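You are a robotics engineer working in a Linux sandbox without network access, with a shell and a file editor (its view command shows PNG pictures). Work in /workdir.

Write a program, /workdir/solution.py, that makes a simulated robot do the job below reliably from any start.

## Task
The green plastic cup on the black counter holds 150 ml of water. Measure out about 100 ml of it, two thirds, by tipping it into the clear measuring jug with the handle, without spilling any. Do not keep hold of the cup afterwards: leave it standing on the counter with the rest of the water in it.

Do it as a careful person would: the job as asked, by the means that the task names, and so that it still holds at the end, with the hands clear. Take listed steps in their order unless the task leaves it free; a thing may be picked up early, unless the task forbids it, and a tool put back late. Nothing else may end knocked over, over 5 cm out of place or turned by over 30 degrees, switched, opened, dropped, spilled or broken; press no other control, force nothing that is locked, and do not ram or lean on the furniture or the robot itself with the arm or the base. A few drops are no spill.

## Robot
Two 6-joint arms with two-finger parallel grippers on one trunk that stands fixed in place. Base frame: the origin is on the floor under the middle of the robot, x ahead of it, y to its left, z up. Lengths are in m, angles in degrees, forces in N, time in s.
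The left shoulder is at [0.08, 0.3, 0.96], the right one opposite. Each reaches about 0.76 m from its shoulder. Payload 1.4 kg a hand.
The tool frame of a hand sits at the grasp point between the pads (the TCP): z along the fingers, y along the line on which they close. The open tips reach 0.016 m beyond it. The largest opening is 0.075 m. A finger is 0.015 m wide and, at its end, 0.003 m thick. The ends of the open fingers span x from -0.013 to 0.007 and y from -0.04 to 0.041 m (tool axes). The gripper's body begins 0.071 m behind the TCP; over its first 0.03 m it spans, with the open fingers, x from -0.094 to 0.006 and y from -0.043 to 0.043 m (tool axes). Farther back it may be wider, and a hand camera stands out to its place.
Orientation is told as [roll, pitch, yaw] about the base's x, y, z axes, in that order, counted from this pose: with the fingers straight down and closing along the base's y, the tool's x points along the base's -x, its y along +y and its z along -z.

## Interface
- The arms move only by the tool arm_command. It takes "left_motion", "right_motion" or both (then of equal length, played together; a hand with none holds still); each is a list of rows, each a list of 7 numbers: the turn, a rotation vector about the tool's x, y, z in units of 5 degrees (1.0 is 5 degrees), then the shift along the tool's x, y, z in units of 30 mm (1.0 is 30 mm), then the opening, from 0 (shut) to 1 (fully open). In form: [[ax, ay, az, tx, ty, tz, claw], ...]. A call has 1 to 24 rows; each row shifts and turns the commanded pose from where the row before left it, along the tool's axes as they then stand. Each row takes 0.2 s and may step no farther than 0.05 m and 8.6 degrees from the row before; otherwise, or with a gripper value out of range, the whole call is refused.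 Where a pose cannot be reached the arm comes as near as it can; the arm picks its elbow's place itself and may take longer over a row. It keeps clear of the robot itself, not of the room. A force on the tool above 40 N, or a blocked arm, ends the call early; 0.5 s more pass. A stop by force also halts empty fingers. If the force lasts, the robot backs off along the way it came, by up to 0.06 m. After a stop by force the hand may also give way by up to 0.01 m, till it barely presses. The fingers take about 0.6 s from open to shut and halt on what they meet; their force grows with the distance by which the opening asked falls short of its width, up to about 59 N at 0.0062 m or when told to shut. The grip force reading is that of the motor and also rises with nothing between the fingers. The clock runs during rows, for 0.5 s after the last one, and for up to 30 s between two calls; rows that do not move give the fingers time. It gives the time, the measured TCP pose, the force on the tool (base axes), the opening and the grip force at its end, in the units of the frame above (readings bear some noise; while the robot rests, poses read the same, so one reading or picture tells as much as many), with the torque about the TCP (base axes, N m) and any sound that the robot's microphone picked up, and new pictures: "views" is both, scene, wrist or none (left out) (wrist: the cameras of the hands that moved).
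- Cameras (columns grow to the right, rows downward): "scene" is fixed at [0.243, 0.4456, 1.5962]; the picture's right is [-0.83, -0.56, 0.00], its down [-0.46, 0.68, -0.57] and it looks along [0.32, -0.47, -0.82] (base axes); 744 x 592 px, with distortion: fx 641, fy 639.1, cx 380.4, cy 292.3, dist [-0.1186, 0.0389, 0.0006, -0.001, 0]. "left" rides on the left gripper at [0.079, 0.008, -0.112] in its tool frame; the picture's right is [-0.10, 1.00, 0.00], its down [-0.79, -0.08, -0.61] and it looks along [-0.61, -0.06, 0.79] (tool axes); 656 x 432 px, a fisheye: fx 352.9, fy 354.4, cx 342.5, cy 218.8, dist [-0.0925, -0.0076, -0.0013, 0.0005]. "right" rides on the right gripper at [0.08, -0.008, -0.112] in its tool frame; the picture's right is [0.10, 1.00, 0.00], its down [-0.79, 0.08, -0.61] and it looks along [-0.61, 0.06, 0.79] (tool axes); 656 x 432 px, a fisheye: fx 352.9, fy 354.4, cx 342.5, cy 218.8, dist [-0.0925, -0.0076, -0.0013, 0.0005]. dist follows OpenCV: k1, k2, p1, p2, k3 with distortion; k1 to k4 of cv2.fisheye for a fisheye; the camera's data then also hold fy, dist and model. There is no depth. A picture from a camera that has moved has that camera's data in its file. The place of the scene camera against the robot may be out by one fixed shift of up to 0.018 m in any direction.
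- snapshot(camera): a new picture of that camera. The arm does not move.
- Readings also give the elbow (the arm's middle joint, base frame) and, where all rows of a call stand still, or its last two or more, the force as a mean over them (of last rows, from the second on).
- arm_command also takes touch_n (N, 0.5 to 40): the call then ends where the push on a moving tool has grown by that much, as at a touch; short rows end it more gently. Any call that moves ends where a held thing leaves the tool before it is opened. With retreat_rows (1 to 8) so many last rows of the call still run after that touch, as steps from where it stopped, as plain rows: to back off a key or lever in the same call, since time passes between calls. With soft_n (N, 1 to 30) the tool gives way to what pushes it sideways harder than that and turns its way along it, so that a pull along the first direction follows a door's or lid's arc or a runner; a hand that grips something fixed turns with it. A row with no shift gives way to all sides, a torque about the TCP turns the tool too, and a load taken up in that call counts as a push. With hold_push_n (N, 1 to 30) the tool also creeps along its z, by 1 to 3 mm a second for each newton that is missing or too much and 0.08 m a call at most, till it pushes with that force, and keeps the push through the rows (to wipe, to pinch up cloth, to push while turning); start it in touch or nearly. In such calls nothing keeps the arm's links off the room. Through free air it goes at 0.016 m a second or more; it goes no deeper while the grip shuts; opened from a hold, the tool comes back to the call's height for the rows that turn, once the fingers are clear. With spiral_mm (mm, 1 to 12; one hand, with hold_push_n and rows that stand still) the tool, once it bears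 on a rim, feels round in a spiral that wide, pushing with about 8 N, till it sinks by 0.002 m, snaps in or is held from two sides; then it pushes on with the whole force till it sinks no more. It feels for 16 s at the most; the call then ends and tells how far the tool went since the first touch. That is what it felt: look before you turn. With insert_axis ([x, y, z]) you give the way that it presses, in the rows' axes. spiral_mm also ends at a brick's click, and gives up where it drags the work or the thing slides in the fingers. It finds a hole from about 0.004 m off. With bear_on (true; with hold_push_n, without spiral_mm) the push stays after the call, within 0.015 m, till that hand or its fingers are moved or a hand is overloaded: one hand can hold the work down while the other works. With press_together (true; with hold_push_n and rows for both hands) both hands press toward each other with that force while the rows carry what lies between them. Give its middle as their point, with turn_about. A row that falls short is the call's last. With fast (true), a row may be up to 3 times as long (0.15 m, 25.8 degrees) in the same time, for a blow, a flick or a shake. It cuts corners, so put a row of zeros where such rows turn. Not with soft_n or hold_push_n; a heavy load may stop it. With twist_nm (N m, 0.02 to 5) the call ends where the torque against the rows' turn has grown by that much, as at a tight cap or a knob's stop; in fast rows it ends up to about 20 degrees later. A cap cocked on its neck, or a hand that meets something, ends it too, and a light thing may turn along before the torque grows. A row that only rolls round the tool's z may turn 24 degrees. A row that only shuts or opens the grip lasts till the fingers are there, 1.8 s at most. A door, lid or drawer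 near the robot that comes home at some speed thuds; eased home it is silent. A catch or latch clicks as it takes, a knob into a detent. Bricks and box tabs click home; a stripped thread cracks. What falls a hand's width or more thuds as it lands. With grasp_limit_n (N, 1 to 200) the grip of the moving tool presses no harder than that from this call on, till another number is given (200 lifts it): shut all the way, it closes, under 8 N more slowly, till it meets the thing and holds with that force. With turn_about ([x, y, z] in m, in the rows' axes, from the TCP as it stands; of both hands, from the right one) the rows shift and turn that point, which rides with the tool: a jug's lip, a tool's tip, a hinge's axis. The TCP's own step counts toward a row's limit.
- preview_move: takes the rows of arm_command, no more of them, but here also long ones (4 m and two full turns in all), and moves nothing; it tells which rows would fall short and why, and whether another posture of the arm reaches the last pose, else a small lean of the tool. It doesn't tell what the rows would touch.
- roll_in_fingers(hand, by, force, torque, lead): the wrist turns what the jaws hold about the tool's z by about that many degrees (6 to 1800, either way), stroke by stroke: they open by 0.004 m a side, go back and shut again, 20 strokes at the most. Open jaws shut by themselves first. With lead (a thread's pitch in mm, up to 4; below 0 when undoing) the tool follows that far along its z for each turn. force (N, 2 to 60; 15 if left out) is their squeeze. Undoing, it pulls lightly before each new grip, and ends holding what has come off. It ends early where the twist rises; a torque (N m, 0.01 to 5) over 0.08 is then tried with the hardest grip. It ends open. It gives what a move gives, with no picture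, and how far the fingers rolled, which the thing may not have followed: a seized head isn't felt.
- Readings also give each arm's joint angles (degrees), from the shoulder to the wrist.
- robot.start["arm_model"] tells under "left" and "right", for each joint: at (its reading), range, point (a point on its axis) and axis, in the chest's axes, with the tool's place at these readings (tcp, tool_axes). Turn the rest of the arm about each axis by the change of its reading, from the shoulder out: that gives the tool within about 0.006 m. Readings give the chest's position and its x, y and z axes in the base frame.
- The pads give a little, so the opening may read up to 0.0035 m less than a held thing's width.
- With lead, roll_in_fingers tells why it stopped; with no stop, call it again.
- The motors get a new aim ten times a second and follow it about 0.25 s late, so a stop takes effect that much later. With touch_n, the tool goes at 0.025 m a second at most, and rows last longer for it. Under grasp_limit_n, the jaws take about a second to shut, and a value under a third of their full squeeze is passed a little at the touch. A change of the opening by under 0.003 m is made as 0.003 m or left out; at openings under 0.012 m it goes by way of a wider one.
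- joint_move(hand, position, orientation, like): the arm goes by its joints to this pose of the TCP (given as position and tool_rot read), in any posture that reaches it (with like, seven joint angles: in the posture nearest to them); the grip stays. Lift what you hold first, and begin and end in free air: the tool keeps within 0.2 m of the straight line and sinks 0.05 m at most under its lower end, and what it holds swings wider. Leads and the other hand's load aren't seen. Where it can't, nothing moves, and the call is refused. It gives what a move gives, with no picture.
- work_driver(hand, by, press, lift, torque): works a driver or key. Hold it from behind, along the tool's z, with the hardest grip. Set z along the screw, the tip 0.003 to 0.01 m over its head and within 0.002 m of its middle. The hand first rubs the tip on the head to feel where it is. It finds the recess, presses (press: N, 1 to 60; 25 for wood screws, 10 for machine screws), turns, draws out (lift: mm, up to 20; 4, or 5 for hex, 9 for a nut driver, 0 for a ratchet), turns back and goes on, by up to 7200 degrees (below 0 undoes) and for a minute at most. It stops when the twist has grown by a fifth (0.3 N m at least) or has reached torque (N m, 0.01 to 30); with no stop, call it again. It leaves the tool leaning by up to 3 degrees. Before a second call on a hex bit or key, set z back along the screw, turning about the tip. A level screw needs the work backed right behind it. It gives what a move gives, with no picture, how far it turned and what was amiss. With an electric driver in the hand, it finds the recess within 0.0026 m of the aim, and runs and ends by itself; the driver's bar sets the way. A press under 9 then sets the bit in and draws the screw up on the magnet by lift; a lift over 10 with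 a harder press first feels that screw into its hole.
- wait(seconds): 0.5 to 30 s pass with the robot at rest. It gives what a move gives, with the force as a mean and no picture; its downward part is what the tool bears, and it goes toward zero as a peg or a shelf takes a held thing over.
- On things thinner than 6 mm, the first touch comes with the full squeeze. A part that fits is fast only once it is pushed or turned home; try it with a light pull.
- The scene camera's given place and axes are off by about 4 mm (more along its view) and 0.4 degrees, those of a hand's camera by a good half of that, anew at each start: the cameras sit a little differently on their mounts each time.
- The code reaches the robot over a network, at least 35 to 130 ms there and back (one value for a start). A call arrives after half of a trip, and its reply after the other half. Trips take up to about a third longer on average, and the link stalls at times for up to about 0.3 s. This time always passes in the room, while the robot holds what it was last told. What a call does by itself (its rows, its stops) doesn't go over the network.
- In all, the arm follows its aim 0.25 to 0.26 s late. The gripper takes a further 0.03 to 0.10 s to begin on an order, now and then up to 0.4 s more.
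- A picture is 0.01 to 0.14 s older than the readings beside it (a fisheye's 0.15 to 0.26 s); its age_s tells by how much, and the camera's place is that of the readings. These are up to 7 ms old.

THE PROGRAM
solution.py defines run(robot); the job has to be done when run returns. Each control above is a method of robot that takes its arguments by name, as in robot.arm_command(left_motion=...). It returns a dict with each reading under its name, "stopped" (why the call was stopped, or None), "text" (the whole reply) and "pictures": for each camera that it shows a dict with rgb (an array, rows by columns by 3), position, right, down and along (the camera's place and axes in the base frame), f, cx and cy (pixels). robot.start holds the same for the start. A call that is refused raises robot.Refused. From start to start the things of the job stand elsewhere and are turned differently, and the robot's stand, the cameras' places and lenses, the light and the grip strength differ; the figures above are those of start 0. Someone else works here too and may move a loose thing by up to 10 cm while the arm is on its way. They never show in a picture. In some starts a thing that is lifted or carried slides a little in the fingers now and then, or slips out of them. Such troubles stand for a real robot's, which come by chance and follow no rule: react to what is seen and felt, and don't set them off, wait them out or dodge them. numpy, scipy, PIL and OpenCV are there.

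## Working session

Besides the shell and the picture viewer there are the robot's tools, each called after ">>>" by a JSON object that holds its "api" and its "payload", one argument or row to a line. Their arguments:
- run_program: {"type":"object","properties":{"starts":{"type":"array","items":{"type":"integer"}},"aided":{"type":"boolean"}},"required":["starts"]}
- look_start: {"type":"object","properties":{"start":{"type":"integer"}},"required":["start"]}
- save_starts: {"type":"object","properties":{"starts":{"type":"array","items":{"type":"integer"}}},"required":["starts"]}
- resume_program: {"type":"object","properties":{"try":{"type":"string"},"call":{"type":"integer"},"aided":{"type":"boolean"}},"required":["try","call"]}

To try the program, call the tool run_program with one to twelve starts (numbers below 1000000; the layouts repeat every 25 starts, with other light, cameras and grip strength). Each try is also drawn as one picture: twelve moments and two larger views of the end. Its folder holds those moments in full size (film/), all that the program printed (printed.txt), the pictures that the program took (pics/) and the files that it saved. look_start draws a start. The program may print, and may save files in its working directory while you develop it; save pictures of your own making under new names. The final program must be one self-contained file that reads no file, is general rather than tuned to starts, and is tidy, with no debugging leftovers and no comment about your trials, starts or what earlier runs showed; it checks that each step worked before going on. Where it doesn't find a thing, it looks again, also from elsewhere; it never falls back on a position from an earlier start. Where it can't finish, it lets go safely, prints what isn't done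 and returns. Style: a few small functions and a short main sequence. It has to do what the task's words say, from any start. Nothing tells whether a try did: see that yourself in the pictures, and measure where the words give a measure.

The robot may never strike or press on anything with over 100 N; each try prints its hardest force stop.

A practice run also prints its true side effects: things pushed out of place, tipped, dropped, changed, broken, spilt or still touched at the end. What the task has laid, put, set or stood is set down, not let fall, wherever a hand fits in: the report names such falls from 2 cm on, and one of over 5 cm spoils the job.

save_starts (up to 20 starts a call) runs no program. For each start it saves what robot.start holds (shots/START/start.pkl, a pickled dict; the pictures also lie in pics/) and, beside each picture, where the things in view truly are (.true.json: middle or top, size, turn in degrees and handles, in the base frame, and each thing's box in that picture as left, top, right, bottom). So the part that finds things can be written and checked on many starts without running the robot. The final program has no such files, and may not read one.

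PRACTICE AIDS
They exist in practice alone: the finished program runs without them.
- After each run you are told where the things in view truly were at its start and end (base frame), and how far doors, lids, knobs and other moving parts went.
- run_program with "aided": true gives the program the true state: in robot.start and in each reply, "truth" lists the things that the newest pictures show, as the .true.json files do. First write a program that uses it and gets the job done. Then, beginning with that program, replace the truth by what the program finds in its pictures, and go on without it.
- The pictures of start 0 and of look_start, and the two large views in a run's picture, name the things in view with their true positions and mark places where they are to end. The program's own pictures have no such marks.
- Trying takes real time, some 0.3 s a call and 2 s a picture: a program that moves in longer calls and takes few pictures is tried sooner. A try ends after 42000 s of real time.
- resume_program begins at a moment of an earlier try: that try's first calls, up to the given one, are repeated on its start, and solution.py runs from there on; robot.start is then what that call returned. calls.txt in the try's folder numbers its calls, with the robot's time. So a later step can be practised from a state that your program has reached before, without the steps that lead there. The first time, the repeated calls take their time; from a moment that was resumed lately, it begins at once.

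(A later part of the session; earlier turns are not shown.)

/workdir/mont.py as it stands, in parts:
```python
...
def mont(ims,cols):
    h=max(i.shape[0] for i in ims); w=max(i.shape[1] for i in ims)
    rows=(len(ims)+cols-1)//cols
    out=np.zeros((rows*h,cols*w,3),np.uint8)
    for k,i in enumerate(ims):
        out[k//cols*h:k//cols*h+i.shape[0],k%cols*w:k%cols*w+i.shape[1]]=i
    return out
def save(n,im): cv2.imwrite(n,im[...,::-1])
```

```bash
cd /workdir && ls -la && cat src/a_head.py && cat src/b_see.py
```

```text
total 104
drwxr-xr-x  8 agent agent 4096 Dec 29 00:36 .
drwxr-xr-x 22 root  root  4096 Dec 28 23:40 ..
-rw-r--r--  1 agent agent 1052 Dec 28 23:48 exp1.py
-rw-r--r--  1 agent agent 3369 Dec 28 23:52 exp2.py
-rw-r--r--  1 agent agent 3431 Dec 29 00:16 exp3.py
-rw-r--r--  1 agent agent 2175 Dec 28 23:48 exp_lib.py
-rw-r--r--  1 agent agent 1400 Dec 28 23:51 kin.py
-rw-r--r--  1 agent agent  364 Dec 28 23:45 mont.py
drwxr-xr-x  2 agent agent 4096 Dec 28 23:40 pics
drwxr-xr-x  5 agent agent 4096 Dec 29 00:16 runs
drwxr-xr-x 42 agent agent 4096 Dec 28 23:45 shots
-rw-r--r--  1 agent agent 9831 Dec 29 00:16 solution.py
drwxr-xr-x  2 agent agent 4096 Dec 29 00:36 src
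drwxr-xr-x  3 agent agent 4096 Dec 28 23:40 start0
-rw-r--r--  1 agent agent 1503 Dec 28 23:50 t1.py
-rw-r--r--  1 agent agent  846 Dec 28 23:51 t2.py
-rw-r--r--  1 agent agent 1110 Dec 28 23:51 t3.py
-rw-r--r--  1 agent agent 1685 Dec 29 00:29 t4.py
-rw-r--r--  1 agent agent 3030 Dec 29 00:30 t5.py
-rw-r--r--  1 agent agent  710 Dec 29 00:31 t6.py
-rw-r--r--  1 agent agent 1576 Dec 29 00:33 t7.py
-rw-r--r--  1 agent agent  986 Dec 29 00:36 t8.py
drwxr-xr-x  2 agent agent 4096 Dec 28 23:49 v
-rw-r--r--  1 agent agent 2825 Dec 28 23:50 vis.py
"""Measure out two thirds of the water in the green cup into the measuring jug.

One hand takes the cup from the side and tips it briskly, as a slow trickle would
run down the cup's wall. The other hand's camera watches: it sets the cup's lip
over the jug, and gauges the water that is left.
Lengths are in m, angles in degrees, volumes in ml; poses are 4 x 4 matrices.
"""
from collections import namedtuple
from itertools import product

import numpy as np
from scipy.ndimage import gaussian_filter, gaussian_filter1d, map_coordinates, maximum_filter
from scipy.optimize import least_squares
from scipy.spatial.transform import Rotation

AHEAD, LEFT, UP = np.eye(3)
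FINGERS_DOWN = np.diag([-1.0, 1.0, -1.0])

COUNTER = 0.744                                   # rough height, where searches begin
CUP_FOOT, CUP_RIM, CUP_HEIGHT = 0.029, 0.037, 0.100   # outer radii and height
CUP_WALL, CUP_FLOOR = 0.002, 0.003
JUG_FOOT, JUG_RIM, JUG_HEIGHT = 0.049, 0.059, 0.145
JUG_FLOOR, JUG_SPOUT, JUG_HANDLE = 0.003, 0.072, 0.100
FULL, WANTED = 150.0, 100.0

Thing = namedtuple("Thing", "foot axis quality")


class Trouble(Exception):
    """A step did not work out."""


# ---------------------------------------------------------------- geometry

def unit(v):
    return v / (np.linalg.norm(v, axis=-1, keepdims=True) + 1e-12)


def heading(azimuth):
    a = np.radians(azimuth)
    return np.stack([np.cos(a), np.sin(a), 0 * a], -1)


def bearing(v):
    return np.degrees(np.arctan2(v[..., 1], v[..., 0]))


def angle(a, b):
    return np.degrees(np.arccos(np.clip((unit(a) * unit(b)).sum(-1), -1, 1)))


def turn(axis, degrees):
    return Rotation.from_rotvec(np.multiply.outer(degrees, axis), degrees=True).as_matrix()


def align(a, b):
    """The least rotation that takes direction a to direction b."""
    return turn(unit(np.cross(a, b)), angle(a, b))


def frame(rot, place):
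    pose = np.zeros(np.broadcast_shapes(np.shape(rot)[:-2], np.shape(place)[:-1]) + (4, 4))
    pose[..., :3, :3], pose[..., :3, 3], pose[..., 3, 3] = rot, place, 1
    return pose


def shifted(pose, by):
    return frame(pose[..., :3, :3], pose[..., :3, 3] + by)


def carried(pose, points):
    """Points given in a pose's axes, in the base frame."""
    return points @ np.swapaxes(pose[..., :3, :3], -1, -2) + pose[..., None, :3, 3]


def grid(*axes):
    return np.stack(np.meshgrid(*axes, indexing="ij"), -1)


def around(reach, step):
    return np.arange(-round(reach / step), round(reach / step) + 1) * step


def ring(centre, axis, radius, count):
    circle = heading(np.arange(count) * 360 / count) @ align(UP, axis).T
    return centre[..., None, :] + radius * circle


# ---------------------------------------------------------------- seeing

class View:
    """A picture and its camera."""

    def __init__(self, picture):
        self.eye = np.array(picture["position"], float)
        self.axes = Rotation.from_matrix([picture[k] for k in ("right", "down", "along")]).as_matrix()
        self.focal = np.array([picture["f"], picture["fy"]])
        self.centre = np.array([picture["cx"], picture["cy"]])
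        self.dist, self.on_hand = picture["dist"], picture["model"] == "fisheye"
        rgb = gaussian_filter(picture["rgb"].astype(np.float32), (0.6, 0.6, 0))
        lit = rgb[(rgb.min(2) > 25) & (rgb.max(2) < 230)]
        rgb /= np.median(lit / lit[:, 1:2], 0)                   # the room is mostly grey
        light = 255 * (rgb / 255) ** 2
        self.grey = rgb.mean(2)
        self.tint = np.clip((rgb[..., 1] - rgb[..., ::2].max(2)) / (self.grey + 8), 0, 0.4) / 0.4
        self.green = np.maximum(light[..., 1] - light[..., ::2].max(2), 0)
        self.pale = light[..., ::2].mean(2)

    def project(self, points):
        x, y, z = np.moveaxis((points - self.eye) @ self.axes.T, -1, 0)
        k = self.dist
        if self.on_hand:
            r = np.hypot(x, y) + 1e-9
            t = np.minimum(np.arctan2(r, z), 1.5)
            gain = t * np.polyval([*k[::-1], 1], t * t) / r
            u, v = x * gain, y * gain
        else:
            x, y = x / np.maximum(z, 1e-3), y / np.maximum(z, 1e-3)
            r2 = np.minimum(x * x + y * y, 1.5)
            gain = np.polyval([k[4], k[1], k[0], 1], r2)
            u = x * gain + 2 * k[2] * x * y + k[3] * (r2 + 2 * x * x)
            v = y * gain + 2 * k[3] * x * y + k[2] * (r2 + 2 * y * y)
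        return np.stack([u, v], -1) * self.focal + self.centre

    def at(self, channel, points):
        return sample(channel, self.project(points))


def sample(channel, pixels):
    return map_coordinates(channel, [pixels[..., 1], pixels[..., 0]], order=1, mode="nearest")


def cup_outline(eye, foot, axis, grow=0.0, count=24):
    """The cup's silhouette as seen from eye, in four pieces: side, rim, side, foot."""
    sight = eye - foot
    above = (sight @ axis)[..., None]
    near = sight - above * axis
    flare = (CUP_RIM - CUP_FOOT) / CUP_HEIGHT
    edge = np.arccos(np.clip((CUP_FOOT + flare * above) / np.linalg.norm(near, axis=-1, keepdims=True), -1, 1))
    t = (np.arange(count) + 0.5) / count
    front, back = edge * (1 - 2 * t), edge + 2 * (np.pi - edge) * t
    arcs = np.stack([edge + 0 * t, np.where(above > CUP_HEIGHT, back, front),
                     -edge + 0 * t, np.where(above > 0, -front, -back)], -2)[..., None]
    rise = np.array([t, 1 + 0 * t, 1 - t, 0 * t])[..., None]
    near = unit(near)[..., None, None, :]
    outward = np.cos(arcs) * near + np.sin(arcs) * np.cross(axis, near)
    return (foot[..., None, None, :] + (rise * (CUP_HEIGHT + 2 * grow) - grow) * axis
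            + (CUP_FOOT + grow + flare * CUP_HEIGHT * rise) * outward)


def jug_rings(foot, axis, count=60):
    """The jug's rim, a thin bright line, and its floor, a pale disc."""
    return np.stack([ring(foot + JUG_HEIGHT * axis, axis, JUG_RIM, count),
                     ring(foot + JUG_FLOOR * axis, axis, JUG_FOOT, count)], -3)


def snap(channel, pixels, outward, reach, order):
    """Moves pixels along their normals to a falling step (order 1) or a bright line (order 2)."""
    s = around(reach + 4, 0.5)
    profile = sample(channel, pixels[:, None] + s[:, None] * outward[:, None])
    response = -2 ** order * gaussian_filter1d(profile, 2, order=order)[:, 7:-7]
    rows, peak = np.arange(len(pixels)), response[:, 1:-1].argmax(1) + 1
    before, top, after = (response[rows, peak + i] for i in (-1, 0, 1))
    fine = np.clip(0.5 * (before - after) / np.minimum(before - 2 * top + after, -1e-9), -1, 1)
    return pixels + (s[7:-7][peak] + 0.5 * fine)[:, None] * outward, top


def normals(pixels, inside):
    """Outward normals of curves in a picture."""
    along = unit(np.gradient(pixels, axis=-2))
    across = along[..., ::-1] * [1, -1]
    return across * np.sign(((pixels - inside) * across).sum((-1, -2), keepdims=True))


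def fit(view, curves, measure, foot, axis, reaches, lean):
    """Fits a round thing's curves to the picture. Its axis may be about lean degrees off the given one."""
    doubt = np.array([0.02, 0.02, 0.02, np.radians(lean), np.radians(lean)])
    sideways = align(UP, axis)[:, :2]

    def pose(x):
        return foot + x[:3] * doubt[:3], unit(axis + sideways @ (x[3:] * doubt[3:]))

    def misses(x):
        return ((view.project(curves(*pose(x))).reshape(-1, 2) - found) * outward).sum(1)

    x = np.zeros(5)
    for reach in reaches:
        found, outward, seen = measure(view.project(curves(*pose(x))), reach)
        x = least_squares(lambda x: np.r_[seen * misses(x), 0.5 * x], x, loss="cauchy",
                          f_scale=max(0.5, reach / 4), max_nfev=15).x
    return Thing(*pose(x), np.mean(seen & (abs(misses(x)) < 1)))


def fit_cup(view, foot, axis, lean):
    def measure(pixels, reach):
        outward = normals(pixels, pixels.mean((0, 1))).reshape(-1, 2)
        found, _ = snap(view.tint if reach > 3 else view.green, pixels.reshape(-1, 2), outward, reach, 1)
        drop = sample(view.tint, found - 2.5 * outward) - sample(view.tint, found + 2.5 * outward)
        return found, outward, drop > 0.15

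    size = 0.01 * view.focal[0] / np.linalg.norm(foot + CUP_HEIGHT / 2 * axis - view.eye)
    return fit(view, lambda f, a: cup_outline(view.eye, f, a), measure, foot, axis,
               (round(size) + 2, round(size / 2) + 2, 4, 2, 2), lean)


def fit_jug(view, foot, axis, lean):
    def measure(pixels, reach):
        outward = normals(pixels, pixels.mean(1, keepdims=True))
        rim, bright = snap(view.grey, pixels[0], outward[0], reach, 2)
        floor, step = snap(view.grey, pixels[1], outward[1], reach + 1, 1)
        return np.r_[rim, floor], outward.reshape(-1, 2), np.r_[bright > 1.0, step > 1.2]

    return fit(view, jug_rings, measure, foot, axis, (4, 3, 2, 2), lean)


def peaks(places, scores, count):
    top = (scores == maximum_filter(scores, 7)) & (scores > 0)
    return places[top][np.argsort(-scores[top])[:count]]


def counter_places(height, step):
    return grid(np.arange(0.36, 0.86, step), np.arange(-0.46, 0.46, step), [height])


def find_cup(view, places, axis=UP):
    """The cup in a picture, looked for with its foot at these places; None if it does not show."""
    inner, outer = (view.at(view.tint, cup_outline(view.eye, places, axis, grow, 8)) for grow in (-0.005, 0.007))
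    scores = (inner - outer).mean((-1, -2))
    fits = [fit_cup(view, foot, axis, 4 if view.on_hand else 0.5) for foot in peaks(places, scores - 0.15, 3)]
    return max((cup for cup in fits if cup.quality > 0.5), key=lambda cup: cup.quality, default=None)


def find_jug(view, places):
    """The jug in a picture: a pale disc with a rim above it; None if it does not show."""
    inner, outer = (view.at(view.grey, ring(places, UP, JUG_FOOT + grow, 24)) for grow in (-0.007, 0.007))
    scores = np.clip((inner - outer) / (outer + 20), -0.15, 0.15).mean(-1)
    play = 0.021 if view.on_hand else 0.009
    nudges = grid(around(play, 0.0015), around(play, 0.0015), [0.0]).reshape(-1, 3)
    guesses = []
    for foot, nearer in product(peaks(places, scores, 6), around(0.08 if view.on_hand else 0.02, 0.02)):
        foot = foot + nearer * (view.eye - foot)
        tops = foot + JUG_HEIGHT * UP + nudges
        rim = view.project(ring(tops, UP, JUG_RIM, 40))
        outward = 2 * normals(rim[0], rim[0].mean(0))
        beside = (sample(view.grey, rim - outward) + sample(view.grey, rim + outward)) / 2
        shine = np.clip(sample(view.grey, rim) - beside, -5, 5).mean(1)
        guesses.append((shine.max(), foot, tops[shine.argmax()]))
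    guesses.sort(key=lambda guess: -guess[0])
    fits = [fit_jug(view, top - JUG_HEIGHT * unit(top - foot), unit(top - foot), 10) for _, foot, top in guesses[:3]]
    return max((jug for jug in fits if jug.quality > 0.5 and angle(jug.axis, UP) < 12),
               key=lambda jug: jug.quality, default=None)


def inner_radius(height):
    return CUP_FOOT - CUP_WALL + (CUP_RIM - CUP_FOOT) * height / CUP_HEIGHT


def volume_below(level, tilt):
    """What the tilted cup holds below a level, counted upward from the middle of its foot."""
    heights = np.linspace(CUP_FLOOR, CUP_HEIGHT, 200)
    radii, t = inner_radius(heights), np.radians(max(tilt, 0.1))
    chord = np.clip((heights * np.cos(t) - level) / np.sin(t) / radii, -1, 1)
    areas = radii ** 2 * (np.arccos(chord) - chord * np.sqrt(1 - chord ** 2))
    return 1e6 * areas.mean() * (CUP_HEIGHT - CUP_FLOOR)


def gauge(view, cup, up):
    """The water in the cup, from where its pale surface meets the green inside; None if that does not show."""
    rot = align(UP, cup.axis)
    eye = (view.eye - cup.foot) @ rot
    mouth = grid(around(CUP_RIM, 0.0003), around(CUP_RIM, 0.0003), [CUP_HEIGHT]).reshape(-1, 3)
    mouth = mouth[np.hypot(*mouth.T[:2]) < CUP_RIM - CUP_WALL - 0.003]
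    ray = (mouth - eye) / (eye[2] - CUP_HEIGHT)                   # its step for each metre down the cup
    rim, flare = inner_radius(CUP_HEIGHT), (CUP_RIM - CUP_FOOT) / CUP_HEIGHT
    a = (ray[:, :2] ** 2).sum(1) - flare ** 2
    b = (ray[:, :2] * mouth[:, :2]).sum(1) + rim * flare
    c = (mouth[:, :2] ** 2).sum(1) - rim ** 2
    depth = np.minimum(-c / (b + np.sqrt(np.maximum(b * b - a * c, 0))), CUP_HEIGHT - CUP_FLOOR)
    levels = (mouth + depth[:, None] * ray) @ rot.T @ up          # where each line of sight ends
    pale = view.at(view.pale, cup.foot + mouth @ rot.T)
    steps = np.arange(np.percentile(levels, 2), np.percentile(levels, 98), 0.00025)
    profile = np.array([np.percentile(pale[abs(levels - level) < 0.0006], 60) for level in steps])
    edge = gaussian_filter1d(profile, 4, order=1).argmin()
    if not 8 <= edge < len(steps) - 8 or profile[max(edge - 12, 0)] < 1.5 * profile[edge:edge + 20].min():
        return None
    return volume_below(steps[edge], angle(cup.axis, up))
```

```bash
cd /workdir && cat kin.py exp_lib.py exp3.py t8.py mont.py
```

```text
class Kin:
    def __init__(s,start,side):
        m=start['arm_model'][side]; P=np.array(m['point']); s.sign=1 if side=='right' else -1
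        chest=np.array(start['chest position'])
        s.base=chest+[*P[0,:2],P[1,2]]; s.out=np.linalg.norm((P[1]-P[0])[:2])
        s.upper=np.linalg.norm(P[3]-P[1]); s.fore=np.linalg.norm(P[4]-P[3])
        s.crook=m['at'][3]-np.degrees(np.arccos((P[3]-P[1])@(P[4]-P[3])/s.upper/s.fore))
        a5,a6=np.array(m['axis'][5]),np.array(m['axis'][6])
        w=P[6]+a6*np.linalg.lstsq(np.c_[a6,-a5],P[5]-P[6],rcond=None)[0][0]
        s.link=np.linalg.norm(w-P[4]); s.wrist=np.array(m['tool_axes'])@(w-m['tcp'])
        s.range=np.delete(np.array(m['range']),2,0)
    def joints(s,p,R):
        w=p+R@s.wrist-s.base; z=R[:,2]
        q1=np.arctan2(w[1],w[0]); out=np.array([np.cos(q1),np.sin(q1),0]); side=np.cross(UP,out)
        pitch=np.arctan2(z@out,z[2])%(2*np.pi); d=np.sin(pitch)*out+np.cos(pitch)*UP
        v=w-s.link*d-s.out*out; r=np.linalg.norm(v)
        c=(r*r-s.upper**2-s.fore**2)/(2*s.upper*s.fore)
        bend=np.arccos(np.clip(c,-1,1))
        q2=np.arctan2(v@out,v[2])-np.arctan2(s.fore*np.sin(bend),s.upper+s.fore*np.cos(bend))
        q3=bend+np.radians(s.crook); n=np.cross(side,d)
        q=np.degrees([s.sign*q1,q2,q3,pitch-q2-q3,np.pi/2-s.sign*np.arcsin(z@side),-s.sign*np.arctan2(n@R[:,1],n@R[:,0])])
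        return q,s.upper+s.fore-r
import numpy as np, pickle, cv2
from scipy.spatial.transform import Rotation as Rot
DOWN=np.diag([-1.,1.,-1.])
def rot_of(rpy): return Rot.from_euler('xyz',rpy,degrees=True).as_matrix()@DOWN
def rpy_of(R): return Rot.from_matrix(R@DOWN).as_euler('xyz',degrees=True)
def turn(axis,deg): return Rot.from_rotvec(np.radians(deg)*np.asarray(axis,float)).as_matrix()
def facing(yaw,pitch):
    "fingers pointing to azimuth yaw, pitch degrees below level"
    return turn([0,0,1],yaw)@turn([0,1,0],pitch-90)@DOWN
class Hand:
    def __init__(s,robot,side,log):
        s.robot,s.side,s.log=robot,side,log
        s.last=robot.start
        s.p,s.R=s.read(); s.claw=1.0
    def read(s):
        return np.array(s.last[s.side+'_position']),rot_of(s.last[s.side+'_tool_rot'])
    def rows(s,poses,step=0.03,ang=6):
        rows=[]
        for p,R in poses:
            rv=Rot.from_matrix(s.R.T@R).as_rotvec()
            n=max(1,int(np.ceil(max(np.linalg.norm(p-s.p)/step,np.degrees(np.linalg.norm(rv))/ang))))
            d=(p-s.p)/n
            for i in range(n):
                rows.append([*(np.degrees(rv)/n/5),*(s.R.T@d/0.03),s.claw])
                s.R=s.R@Rot.from_rotvec(rv/n).as_matrix()
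            s.p=np.array(p,float)
        return [[float(x) for x in r] for r in rows]
    def go(s,poses,step=0.03,ang=6,views=None,tag='',**kw):
        rows=s.rows(poses,step,ang)
        for i in range(0,len(rows),24):
            k=dict(kw)
            if views and i+24>=len(rows): k['views']=views
            s.last=s.robot.arm_command(**{s.side+'_motion':rows[i:i+24]},**k)
            if s.last['stopped']: print('STOP',s.last['stopped'])
        s.report(tag)
        return s.last
    def report(s,tag):
        p,R=s.read(); L=s.last
        print(tag,s.side,'t',L['time'],'p',p,'err mm',np.round((p-s.p)*1000,1),'rot err',np.round(Rot.from_matrix(R@s.R.T).as_rotvec(degrees=True),1),'q',L[s.side+'_joint angles'],'w',L[s.side+'_width'],L[s.side+'_grasp_force'],'F',L[s.side+'_wrist_force'])
        s.log.append((tag,L))
def truth(r,name):
    t=r.get('truth') or []
    if isinstance(t,dict): t=t.get('things',[])
    for th in t:
        if th['name']==name: return th
def hd(a): return np.array([np.cos(np.radians(a)),np.sin(np.radians(a)),0])
def fit_cup(v,foot,axis,reaches=(25,20,12,6,3,2)):
    im=gaussian_filter(v.green,0.7); a,b=across(axis)
    def pose(x): return foot+x[:3],unit(axis+x[3]*a+x[4]*b)
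    def model(x): return v.project(outline(v,*pose(x),0.0288,0.0369,0.1))
    x=np.zeros(5); sg=np.array([.02,.02,.02,.1,.1])
    for reach in reaches:
        uv=model(x); n=normals(uv).reshape(-1,2); uv=uv.reshape(-1,2)
        e,m=edges(v,im,uv,n,reach); w=(m>1.5)*1.
        x=least_squares(lambda x:np.r_[w*((model(x).reshape(-1,2)-e)*n).sum(1),x/sg*.5],x,loss='soft_l1' if reach>5 else 'cauchy',f_scale=max(.5,reach/6),x_scale=sg).x
    res=((model(x).reshape(-1,2)-e)*n).sum(1)
    return *pose(x),np.mean(w*(abs(res)<1))
def align(a,b): return Rot.align_vectors([b],[a])[0].as_matrix()
def run(robot):
    log=[]
    cup=truth(robot.start,'plastic cup'); jug=truth(robot.start,'measuring jug')
    c=np.array(cup['centre']); j=np.array(jug['centre'])-0.015*hd(jug['yaw']); j[2]=0.889
    h=Hand(robot,'right',log); l=Hand(robot,'left',log)
    yaw=np.degrees(np.arctan2(c[1]+0.3,c[0]-0.06)); f=hd(yaw); R=facing(yaw,30)
    foot,axis=c-0.05*UP,UP
    r=h.go([(c-0.14*f+0.1*UP,R),(c-0.12*f+0.03*UP,R)],views='wrist',tag='pre')
    for back in (0.06,0.0):
        foot,axis,q=fit_cup(View(r['pictures']['right']),foot,axis); print('cup',foot,axis,q)
        A=align(UP,axis); p=foot+0.048*axis-back*(A@f)
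        h.go([(p,A@R)],tag='in',step=0.015)
        r=h.go([(2*p-h.read()[0],A@R)],views='wrist',tag=f'in{back}')
    foot,axis,q=fit_cup(View(r['pictures']['right']),foot,axis); p,Rm=h.read(); print('in hand',Rm.T@(foot-p),Rm.T@axis,q)
    h.claw=0
    r=h.go([(h.p,h.R)]*5,views='both',tag='grip',grasp_limit_n=20); print(truth(r,'plastic cup'))
    foot,axis,q=fit_cup(View(r['pictures']['right']),foot,axis); p,Rm=h.read(); print('in hand',Rm.T@(foot-p),Rm.T@axis,q)
    ft,ut=Rm.T@(foot-p),Rm.T@axis
    r=h.go([(h.p+0.14*UP,h.R)],step=0.015,views='both',tag='lift'); print(truth(r,'plastic cup'))
    p,Rm=h.read(); foot,axis,q=fit_cup(View(r['pictures']['right']),p+Rm@ft,Rm@ut); print('in hand',Rm.T@(foot-p),Rm.T@axis,q,'read',foot+.05*axis,axis)
    ft,ut=Rm.T@(foot-p),Rm.T@axis
    BETA=-60
    psi=np.degrees(np.arctan2(j[1]+0.3,j[0]-0.06))+70; L=hd(psi)
    R0=facing(psi+BETA,30); R0=align(R0@ut,UP)@R0
    def pose(th):
        T=turn(np.cross(UP,L),th); lip=j-L*np.interp(th,[0,40],[0.08,0.005])+UP*np.interp(th,[0,45,75],[0.125,0.075,0.05])
        foot=lip-T@(0.1*UP+0.037*L)
        return foot-T@R0@ft,T@R0
    Rl=facing(-48,50); l.go([(l.p+0.14*UP,facing(-20,60)),(np.array([0.56,0.13,0.99]),Rl)],tag='obs')
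    h.go([pose(0)],step=0.015,views='both',tag='p0')
    th=0
    for t,rate in ((46,2),(56,2),(62,2),(70,4)):
        r=h.go([pose(x) for x in np.linspace(th,t,int(np.ceil((t-th)/rate))+1)[1:]],tag='tilt'); th=t
        for k in range(3 if t>50 else 1):
            for cam in ('left','scene'):
                s=robot.snapshot(camera=cam); log.append((f'{cam}{t}_{k}',s))
            print(s.get('time'))
        r=robot.wait(seconds=3)
        s=robot.snapshot(camera='left'); log.append((f'left{t}_e',s))
        print(truth(s,'plastic cup'),truth(s,'measuring jug'))
    h.go([pose(x) for x in np.linspace(th,0,20)],views='both',tag='back')
    s=robot.snapshot(camera='left'); log.append((f'Lend',s))
    pickle.dump(log,open('log.pkl','wb'))
import pickle,json,time,sys
exec(open('src/a_head.py').read()+open('src/b_see.py').read())
for i in range(40):
    s=pickle.load(open(f'shots/{i}/start.pkl','rb')); v=View(s['pictures']['scene'])
    T={}
    for c in ('scene','left','right'):
        for t in json.load(open(f'shots/{i}/pics/000_{c}.true.json'))['things']: T.setdefault(t['name'],t)
    c=np.array(T['plastic cup']['centre'])-0.05*UP; j=T['measuring jug']; jf=np.array(j['centre'])-0.0135*heading(j['yaw']); jf[2]=0.744
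    t0=time.time(); cup=find_cup(v,counter_places(COUNTER,0.01)); t1=time.time(); jug=find_jug(v,counter_places(COUNTER,0.006)); t2=time.time()
    f=lambda th,t:'none' if th is None else f'{((th.foot-t)*1000).round().astype(int)} {np.degrees(th.axis[:2]).round(1)} q{th.quality:.2f}'
    free=cup and fit_cup(v,cup.foot,UP,5); g=free and gauge(v,free,UP)
    print(i,'cup',f(cup,c),'free',free and np.degrees(free.axis[:2]).round(1),'ml',g and round(g),'jug',f(jug,jf),f'{t1-t0:.1f} {t2-t1:.1f}')
import pickle,numpy as np,cv2,sys
def mont(ims,cols):
    h=max(i.shape[0] for i in ims); w=max(i.shape[1] for i in ims)
    rows=(len(ims)+cols-1)//cols
    out=np.zeros((rows*h,cols*w,3),np.uint8)
    for k,i in enumerate(ims):
        out[k//cols*h:k//cols*h+i.shape[0],k%cols*w:k%cols*w+i.shape[1]]=i
    return out
def save(n,im): cv2.imwrite(n,im[...,::-1])
```

```bash
cd /workdir && cat t4.py t5.py t6.py t7.py; ls runs/005_start27 runs/005_start27/pics | head -80; cat runs/005_start27/printed.txt | cut -c1-260; cat runs/005_start27/calls.txt | cut -c1-150 | head -60
```

```text
from vis import *; from mont import *
from exp_lib import turn
src=open('exp2.py').read(); exec(src[:src.index('def run')])
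R0,R1,H=0.027,0.035,0.097
def vol(level,tilt=0):
    z=(np.arange(400)+.5)/400*H; r=R0+(R1-R0)*z/H
    if tilt==0: return (np.pi*r*r*(z<level)).sum()*H/400*1e6
    x=np.clip((R1-(H-z)/np.tan(np.radians(tilt)))/r,-1,1)
    return (r*r*(np.arccos(x)-x*np.sqrt(1-x*x))).sum()*H/400*1e6
print([(t,round(vol(0,t))) for t in range(44,84,2)])
ims=[]
for i in range(40):
    s=pickle.load(open(f'shots/{i}/start.pkl','rb')); v=View(s['pictures']['scene'])
    T={t['name']:t for t in json.load(open(f'shots/{i}/pics/000_scene.true.json'))['things']}
    if 'plastic cup' not in T: print(i,'hidden'); continue
    c=np.array(T['plastic cup']['centre'])-0.05*UP
    foot,axis,q=fit_cup(v,c,UP,(14,10,6,3,2))
    a=unit((foot-v.eye)*[1,1,0]); b=np.cross(UP,a)
    ang=np.radians(np.linspace(-30,30,15)); zs=np.arange(0.03,0.085,0.00025)
    P=foot+zs[:,None,None]*UP+(R0+(R1-R0)*(zs-.003)/H)[:,None,None]*(np.cos(ang)[:,None]*a+np.sin(ang)[:,None]*b)
    prof=v.sample(v.green/(v.grey+5),v.project(P)).mean(1); g=gaussian_filter1d(prof,4,order=1); g[zs<0.045]=0; z=zs[np.argmax(g)]
    col=v.sample(v.rgb[...,0],v.project(foot+0.04*UP-0.03*a)[None]),
    uv=v.project(foot+0.04*UP-0.03*a).astype(int); col=v.rgb[uv[1]-3:uv[1]+4,uv[0]-3:uv[0]+4].mean((0,1))
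    sp=None
    if 'sponge' in T:
        uv=v.project(np.array(T['sponge']['centre'])+0.015*UP+foot-c).astype(int); sp=v.rgb[uv[1]-3:uv[1]+4,uv[0]-3:uv[0]+4].mean((0,1)).round()
    print(i,((foot-c)*1000).round(),np.degrees(axis[:2]).round(1),round(q,2),'level',round(z*1000,1),round(vol(z-.003)),col.round(),sp)
from vis import *; from mont import *
def hd(a): a=np.radians(a); return np.stack([np.cos(a),np.sin(a),0*a],-1)
def ridge_fit(v,foot,yaw):
    im=gaussian_filter(v.grey,0.6)
    A=np.linspace(45,315,90)+yaw+180; B=np.arange(0,360,6.)
    def model(x):
        R=Rot.from_rotvec([x[3],x[4],0]).as_matrix()
        return [v.project(foot+x[:3]+(x[5]*hd(A)+0.1445*UP)@R.T), v.project(foot+x[:3]+(x[6]*hd(B)+0.003*UP)@R.T)]
    x0=np.array([0,0,0,0,0,0.059,0.046]); sg=np.array([.02,.02,.02,.06 if v.fish else .007,.06 if v.fish else .007,.003,.003]); x=x0.copy()
    def ev(uv,reach,kind):
        n=normals(uv); s=np.arange(-reach-4,reach+4.01,.5); p=np.nan_to_num(v.sample(im,uv[:,None]+s[None,:,None]*n[:,None]))
        g=-gaussian_filter1d(p,2,axis=1,order=kind)[:,8:-8]*4; s=s[8:-8]; k=g.argmax(1)
        return uv+s[k][:,None]*n,n,g.max(1)
    m=model(x); best=[]
    for part,kind in ((0,2),(1,1)):
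        n=normals(m[part]); sc=[]
        for dx in range(-30,31):
            for dy in range(-30,31):
                uv=m[part]+[dx,dy]; a,b,c=[np.nan_to_num(v.sample(im,uv+t*n)) for t in (-1.5,0,1.5)]
                sc.append((np.clip(b-np.maximum(a,c) if kind==2 else a-c,-4,4 if kind==2 else 8).mean(),dx,dy))
        best.append(max(sc))
    x=least_squares(lambda x:np.r_[((model(x)[0]-m[0]).mean(0)-best[0][1:])*5,((model(x)[1]-m[1]).mean(0)-best[1][1:])*(best[1][0]>3),(x-x0)/sg],x,x_scale=sg).x
    for reach in (4,3,2,2):
        E=[ev(uv,reach,k) for uv,k in zip(model(x),(2,1))]
        x=least_squares(lambda x:np.concatenate([((uv-e)*n).sum(1)*(g>1) for uv,(e,n,g) in zip(model(x),E)]+[(x-x0)/sg*.4]),x,loss='cauchy',f_scale=.6,x_scale=sg).x
    return x,best
rows=[];ims=[]
items=[(f's{i}',pickle.load(open(f'shots/{i}/start.pkl','rb'))['pictures']['scene'],{t['name']:t for t in json.load(open(f'shots/{i}/pics/000_scene.true.json'))['things']}['measuring jug']) for i in (1,2,3,4,8,9,10,11,12,13,17,24)]
d=dict(pickle.load(open('runs/003_start2/log.pkl','rb'))); items+=[(k,d[k]['pictures']['left'],items[1][2]) for k in ('look','look2')]
for name,p,j in items:
    v=View(p); foot=np.array(j['centre'])-0.0135*hd(j['yaw']); foot[2]=0.744
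    x,b=ridge_fit(v,foot,j['yaw']); print(name,j['yaw'],(x[:3]*1000).round(),np.degrees(x[3:5]).round(1),(x[5:]*1000).round(1),np.round(b,1).tolist())
    if name in('s2','look','look2'):
        R=Rot.from_rotvec([x[3],x[4],0]).as_matrix(); row=[]
        for z in (0.1445,0.003):
            g=np.arange(-0.085,0.105,0.0005); X,Y=np.meshgrid(g,g[20:-50]); P=X[...,None]*hd(j['yaw'])+Y[...,None]*hd(j['yaw']+90)+z*UP
            uv=v.project(foot+x[:3]+P@R.T).astype(np.float32); im=np.clip(cv2.remap(v.rgb,uv[...,0],uv[...,1],cv2.INTER_CUBIC)*2.2,0,255).astype(np.uint8)
            for r in range(40,90,10):
                for a in range(0,360,10): cv2.circle(im,(int(round(170+2*r*np.cos(np.radians(a)))),int(round(150+2*r*np.sin(np.radians(a))))),1,(255,0,0) if r==60 else (0,255,255),-1)
            ims.append(im)
save('v/a.png',mont(ims[0::2]+ims[1::2],3))
from vis import *; from mont import *; from exp_lib import truth,rot_of
ims=[]
for R in ('004_start2','005_start27'):
    L=pickle.load(open(f'runs/{R}/log.pkl','rb'))
    for t,r in L[:7]:
        c=truth(r,'plastic cup'); print(t,r['right_position'],r['right_width'],c and (c['centre'],c['yaw'],c['tilt']))
    d=dict(L)
    def z(im,x0,y0,x1,y1,s): return (255*(cv2.resize(im[y0:y1,x0:x1],None,fx=s,fy=s,interpolation=cv2.INTER_CUBIC)/255)**0.45).astype(np.uint8)
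    ims+=[z(d[k]['pictures']['right']['rgb'],190,50,490,400,1.5) for k in ('in0.06','in0.0','grip')]
    ims.append(z(d['grip']['pictures']['scene']['rgb'],*((320,360,470,535) if R<'005' else (190,290,340,465)),3))
save('v/a.png',mont(ims,4))
src=open('t5.py').read(); exec(src[:src.index('rows=[]')])
d=dict(pickle.load(open('runs/004_start2/log.pkl','rb'))); e=dict(pickle.load(open('runs/005_start27/log.pkl','rb')))
out=[]
for D,keys,yaw,c in ((d,['L45','L58','L62','L66','L70','L74','Lend'],69,[0.599,-0.007]),(e,['left46_e','left56_e','left62_e','left70_e','Lend'],71,[0.599,-0.01])):
    v=View(D[keys[0]]['pictures']['left']); foot=np.array([*c,0.744])-0.0135*hd(yaw)
    x,b=ridge_fit(v,foot,yaw); print((x[:3]*1000).round(),np.degrees(x[3:5]).round(1),x[5:],b)
    R=Rot.from_rotvec([x[3],x[4],0]).as_matrix(); F=foot+x[:3]; az=np.degrees(np.arctan2(*(v.eye-F)[1::-1]))
    plot=np.zeros((400,1000,3),np.uint8); strips=[]
    for n,k in enumerate(keys):
        v=View(D[k]['pictures']['left']); zs=np.arange(-0.012,0.038,0.00025); row=[]
        for h,a0 in enumerate((0,180)):
            P=F+((0.049+0.07*zs)[:,None,None]*hd(az+a0+np.linspace(-55,55,100))+zs[:,None,None]*UP)@R.T
            S=np.nan_to_num(v.sample(v.grey,v.project(P))); row.append(S[::-1]); pr=np.median(S,1)
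            col=[(255,255,255),(255,80,80),(255,180,0),(200,255,0),(0,255,120),(0,200,255),(200,100,255)][n]
            cv2.polylines(plot,[np.c_[h*500+(zs+0.012)*10000,400-(pr-15)*4].astype(np.int32)],False,col,1,cv2.LINE_AA)
            for t in range(-10,40,5): cv2.line(plot,(h*500+(t+12)*10,390 if t else 370),(h*500+(t+12)*10,400),(255,255,255))
        strips.append(np.vstack(row))
    S=np.clip(np.hstack(strips)*2.5,0,255).astype(np.uint8); out.append(np.hstack([plot,np.dstack([S]*3)]))
save('v/a.png',mont(out,1))
runs/005_start27:
calls.txt
film
film.png
log.pkl
pics
printed.txt
solution.py

runs/005_start27/pics:
000_left.json
000_left.png
000_right.json
000_right.png
000_scene.json
000_scene.png
001_right.json
001_right.png
004_right.json
004_right.png
006_right.json
006_right.png
007_right.json
007_right.png
007_scene.json
007_scene.png
008_right.json
008_right.png
008_scene.json
008_scene.png
010_right.json
010_right.png
010_scene.json
010_scene.png
013_left.json
013_left.png
014_scene.json
014_scene.png
016_left.json
016_left.png
019_left.json
019_left.png
020_scene.json
020_scene.png
021_left.json
021_left.png
022_scene.json
022_scene.png
023_left.json
023_left.png
024_scene.json
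024_scene.png
026_left.json
026_left.png
028_left.json
028_left.png
029_scene.json
029_scene.png
030_left.json
030_left.png
031_scene.json
031_scene.png
032_left.json
032_left.png
033_scene.json
033_scene.png
035_left.json
035_left.png
037_left.json
037_left.png
038_scene.json
038_scene.png
039_left.json
039_left.png
040_scene.json
040_scene.png
041_left.json
041_left.png
042_scene.json
042_scene.png
pre right t 3.4 p [ 0.4883 -0.2438  0.8258] err mm [-2.7 -1.   1.8] rot err [ 0.1  0.1 -0.1] q [7.4, 22.6, 0.0, 141.5, -44.0, 89.9, 0.1] w 0.075 0.1 F [-3.3, -1.1, 3.4]
cup [ 0.61027513 -0.23250873  0.73024345] [0.02719113 0.01900073 0.99944966] 0.9375
in right t 5.2 p [ 0.5532 -0.2383  0.7828] err mm [1.1 1.2 2.8] rot err [ 0.3 -0.7 -0.1] q [7.2, 39.6, 0.0, 124.4, -43.1, 90.1, -0.7] w 0.075 0.0 F [-4.2, -0.7, 2.6]
in0.06 right t 6.0 p [ 0.5519 -0.2389  0.7798] err mm [0.8 1.7 2.6] rot err [ 0.3 -0.4 -0.1] q [7.2, 40.0, 0.0, 124.4, -43.1, 90.1, -0.7] w 0.075 0.1 F [-2.0, 1.0, 1.8]
cup [ 0.60975373 -0.23028604  0.73348924] [0.02834497 0.02249722 0.999345  ] 0.96875
in right t 7.7 p [ 0.6098 -0.2285  0.7843] err mm [-1.3  0.7  2.8] rot err [ 0.5 -0.3  0.2] q [7.5, 46.6, 0.0, 107.6, -32.8, 90.1, -0.7] w 0.075 0.0 F [-7.4, -1.2, 3.8]
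in0.0 right t 8.5 p [ 0.6117 -0.2286  0.7826] err mm [-0.7  1.3  4. ] rot err [ 0.5 -0.3  0.2] q [7.4, 47.1, 0.0, 107.1, -32.8, 90.0, -0.7] w 0.075 0.0 F [-4.9, -1.6, 2.0]
in hand [0.03973612 0.00340667 0.02428348] [-0.85935517  0.01011433 -0.51127917] 0.3229166666666667
grip right t 10.8 p [ 0.6117 -0.229   0.782 ] err mm [-0.7  0.9  3.4] rot err [ 0.2 -0.3  0.3] q [7.5, 47.2, 0.0, 107.0, -32.7, 90.2, -0.9] w 0.0667 17.3 F [-3.9, -1.0, 1.7]
{'name': 'plastic cup', 'centre': [0.616, -0.231, 0.794], 'size': [0.074, 0.072, 0.1], 'yaw': -26.0, 'tilt': 0, 'foot_top_z': [0.744, 0.844]}
in hand [ 0.03873614 -0.00075084  0.02653065] [-0.85656841  0.05599026 -0.51298699] 0.19791666666666666
lift right t 13.4 p [ 0.6013 -0.2313  0.8934] err mm [-11.1  -1.4 -25.2] rot err [-0.4  4.3  0.2] q [7.4, 30.5, 0.0, 101.0, -5.4, 90.2, -1.0] w 0.0667 16.9 F [-1.4, -0.6, -4.0]
{'name': 'plastic cup', 'centre': [0.606, -0.232, 0.903], 'size': [0.074, 0.072, 0.1], 'yaw': -26.0, 'tilt': 4, 'foot_top_z': [0.849, 0.956]}
in hand [ 0.03623984 -0.00169794  0.0291331 ] [-0.82986957  0.05281624 -0.55545202] 0.15625 read [ 0.60531778 -0.22973796  0.89682901] [0.03025592 0.07304273 0.99686977]
obs left t 17.0 p [0.5605 0.1324 0.9926] err mm [0.5 2.4 2.6] rot err [ 0.  -0.8  0.9] q [14.3, 34.3, 0.0, 62.7, 47.1, 69.8, -26.5] w 0.075 0.0 F [-8.6, 1.9, -3.4]
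p0 right t 18.9 p [ 0.5983 -0.1483  0.9499] err mm [ -7.9  -5.  -10.4] rot err [-0.7  2.5 -1.1] q [10.0, 32.0, 0.0, 84.0, 13.8, 67.0, -13.1] w 0.0667 16.5 F [-0.6, 0.0, -1.8]
tilt right t 24.2 p [ 0.5937 -0.0977  0.9436] err mm [ -6.4  -2.5 -10.8] rot err [-0.2  2.3  0.2] q [28.6, 43.1, 0.0, 63.7, 33.8, 109.3, -33.7] w 0.0667 17.2 F [-0.4, -0.7, -2.0]
None
{'name': 'plastic cup', 'centre': [0.6, -0.091, 0.943], 'size': [0.074, 0.072, 0.1], 'yaw': 2.0, 'tilt': 43, 'foot_top_z': [0.881, 1.005]} {'name': 'measuring jug', 'centre': [0.599, -0.01, 0.816], 'size': [0.173, 0.12, 0.145], 'yaw': 71.0, 'tilt': 0, 'foot_to
tilt right t 29.6 p [ 0.5932 -0.0971  0.9476] err mm [ -6.9  -1.4 -10.1] rot err [ 0.1  2.1 -0.1] q [31.1, 46.1, 0.0, 59.6, 36.8, 117.8, -37.9] w 0.0667 16.8 F [4.9, 2.1, -0.6]
None
None
None
{'name': 'plastic cup', 'centre': [0.6, -0.09, 0.944], 'size': [0.074, 0.072, 0.1], 'yaw': 2.0, 'tilt': 53, 'foot_top_z': [0.885, 1.003]} {'name': 'measuring jug', 'centre': [0.599, -0.01, 0.816], 'size': [0.173, 0.12, 0.145], 'yaw': 71.0, 'tilt': 0, 'foot_top
tilt right t 35.0 p [ 0.595  -0.0959  0.951 ] err mm [-5.  -0.9 -8.7] rot err [0.3 1.9 0.2] q [32.3, 48.2, 0.0, 57.0, 38.0, 122.6, -41.0] w 0.0667 16.7 F [1.8, 0.4, 0.7]
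None
None
None
{'name': 'plastic cup', 'centre': [0.602, -0.09, 0.946], 'size': [0.074, 0.072, 0.1], 'yaw': 3.0, 'tilt': 58, 'foot_top_z': [0.888, 1.004]} {'name': 'measuring jug', 'centre': [0.599, -0.01, 0.816], 'size': [0.173, 0.12, 0.145], 'yaw': 71.0, 'tilt': 0, 'foot_t
tilt right t 40.3 p [ 0.5959 -0.0944  0.9537] err mm [-3.9 -1.4 -8.4] rot err [0.1 1.6 0.2] q [34.1, 51.0, 0.0, 54.2, 39.0, 129.5, -44.9] w 0.0667 17.0 F [-11.9, -9.5, -3.4]
None
None
None
{'name': 'plastic cup', 'centre': [0.603, -0.088, 0.948], 'size': [0.074, 0.072, 0.1], 'yaw': 3.0, 'tilt': 66, 'foot_top_z': [0.893, 1.002]} {'name': 'measuring jug', 'centre': [0.599, -0.01, 0.816], 'size': [0.173, 0.12, 0.145], 'yaw': 71.0, 'tilt': 0, 'foot_
back right t 49.4 p [ 0.6012 -0.1452  0.9432] err mm [ -5.   -1.9 -17.1] rot err [-1.3  2.8 -0.3] q [10.3, 33.6, 0.0, 82.5, 14.4, 67.0, -13.9] w 0.0667 16.3 F [2.9, 1.2, -1.3]
1 3.4 s arm_command
2 5.2 s arm_command
3 6.0 s arm_command
4 7.7 s arm_command
5 8.5 s arm_command
6 10.8 s arm_command
7 13.4 s arm_command
8 17.0 s arm_command
9 18.9 s arm_command
10 24.2 s arm_command
11 24.2 s snapshot
12 24.3 s snapshot
13 27.9 s wait
14 28.0 s snapshot
15 29.6 s arm_command
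16 29.6 s snapshot
17 29.7 s snapshot
18 29.8 s snapshot
19 29.9 s snapshot
20 30.0 s snapshot
21 30.1 s snapshot
22 33.7 s wait
23 33.8 s snapshot
24 35.0 s arm_command
25 35.1 s snapshot
26 35.1 s snapshot
27 35.2 s snapshot
28 35.3 s snapshot
29 35.4 s snapshot
30 35.5 s snapshot
31 39.1 s wait
32 39.2 s snapshot
33 40.3 s arm_command
34 40.4 s snapshot
35 40.4 s snapshot
36 40.5 s snapshot
37 40.7 s snapshot
38 40.8 s snapshot
39 40.9 s snapshot
40 44.5 s wait
41 44.6 s snapshot
42 49.4 s arm_command
43 49.5 s snapshot
```

View /workdir/start0/pics/000_scene.png

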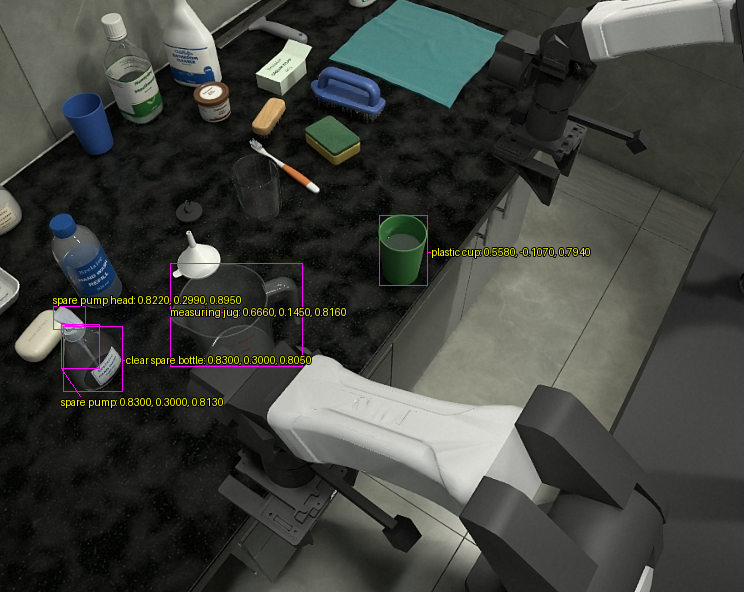

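```bash
cd /workdir && cat > t9.py <<'E'
from mont import *
import json
ims=[]
for i in (0,7,15,19,21,24,28,34,37,39,20,32):
    s=pickle.load(open(f'shots/{i}/start.pkl','rb')); im=s['pictures']['scene']['rgb'].copy()
    im=(255*(im/255)**0.7).astype(np.uint8)
    for t in json.load(open(f'shots/{i}/pics/000_scene.true.json'))['things']:
        if t['name']=='measuring jug':
            b=[int(x) for x in t['box']]; cv2.rectangle(im,(b[0]-8,b[1]-8),(b[2]+8,b[3]+8),(255,0,255),1)
    cv2.putText(im,str(i),(10,40),0,1.5,(255,255,0),2)
    ims.append(cv2.resize(im,None,fx=.62,fy=.62,interpolation=cv2.INTER_AREA))
save('v/a.png',mont(ims,4))
E
python3 t9.py
```

```text
(no output)
```

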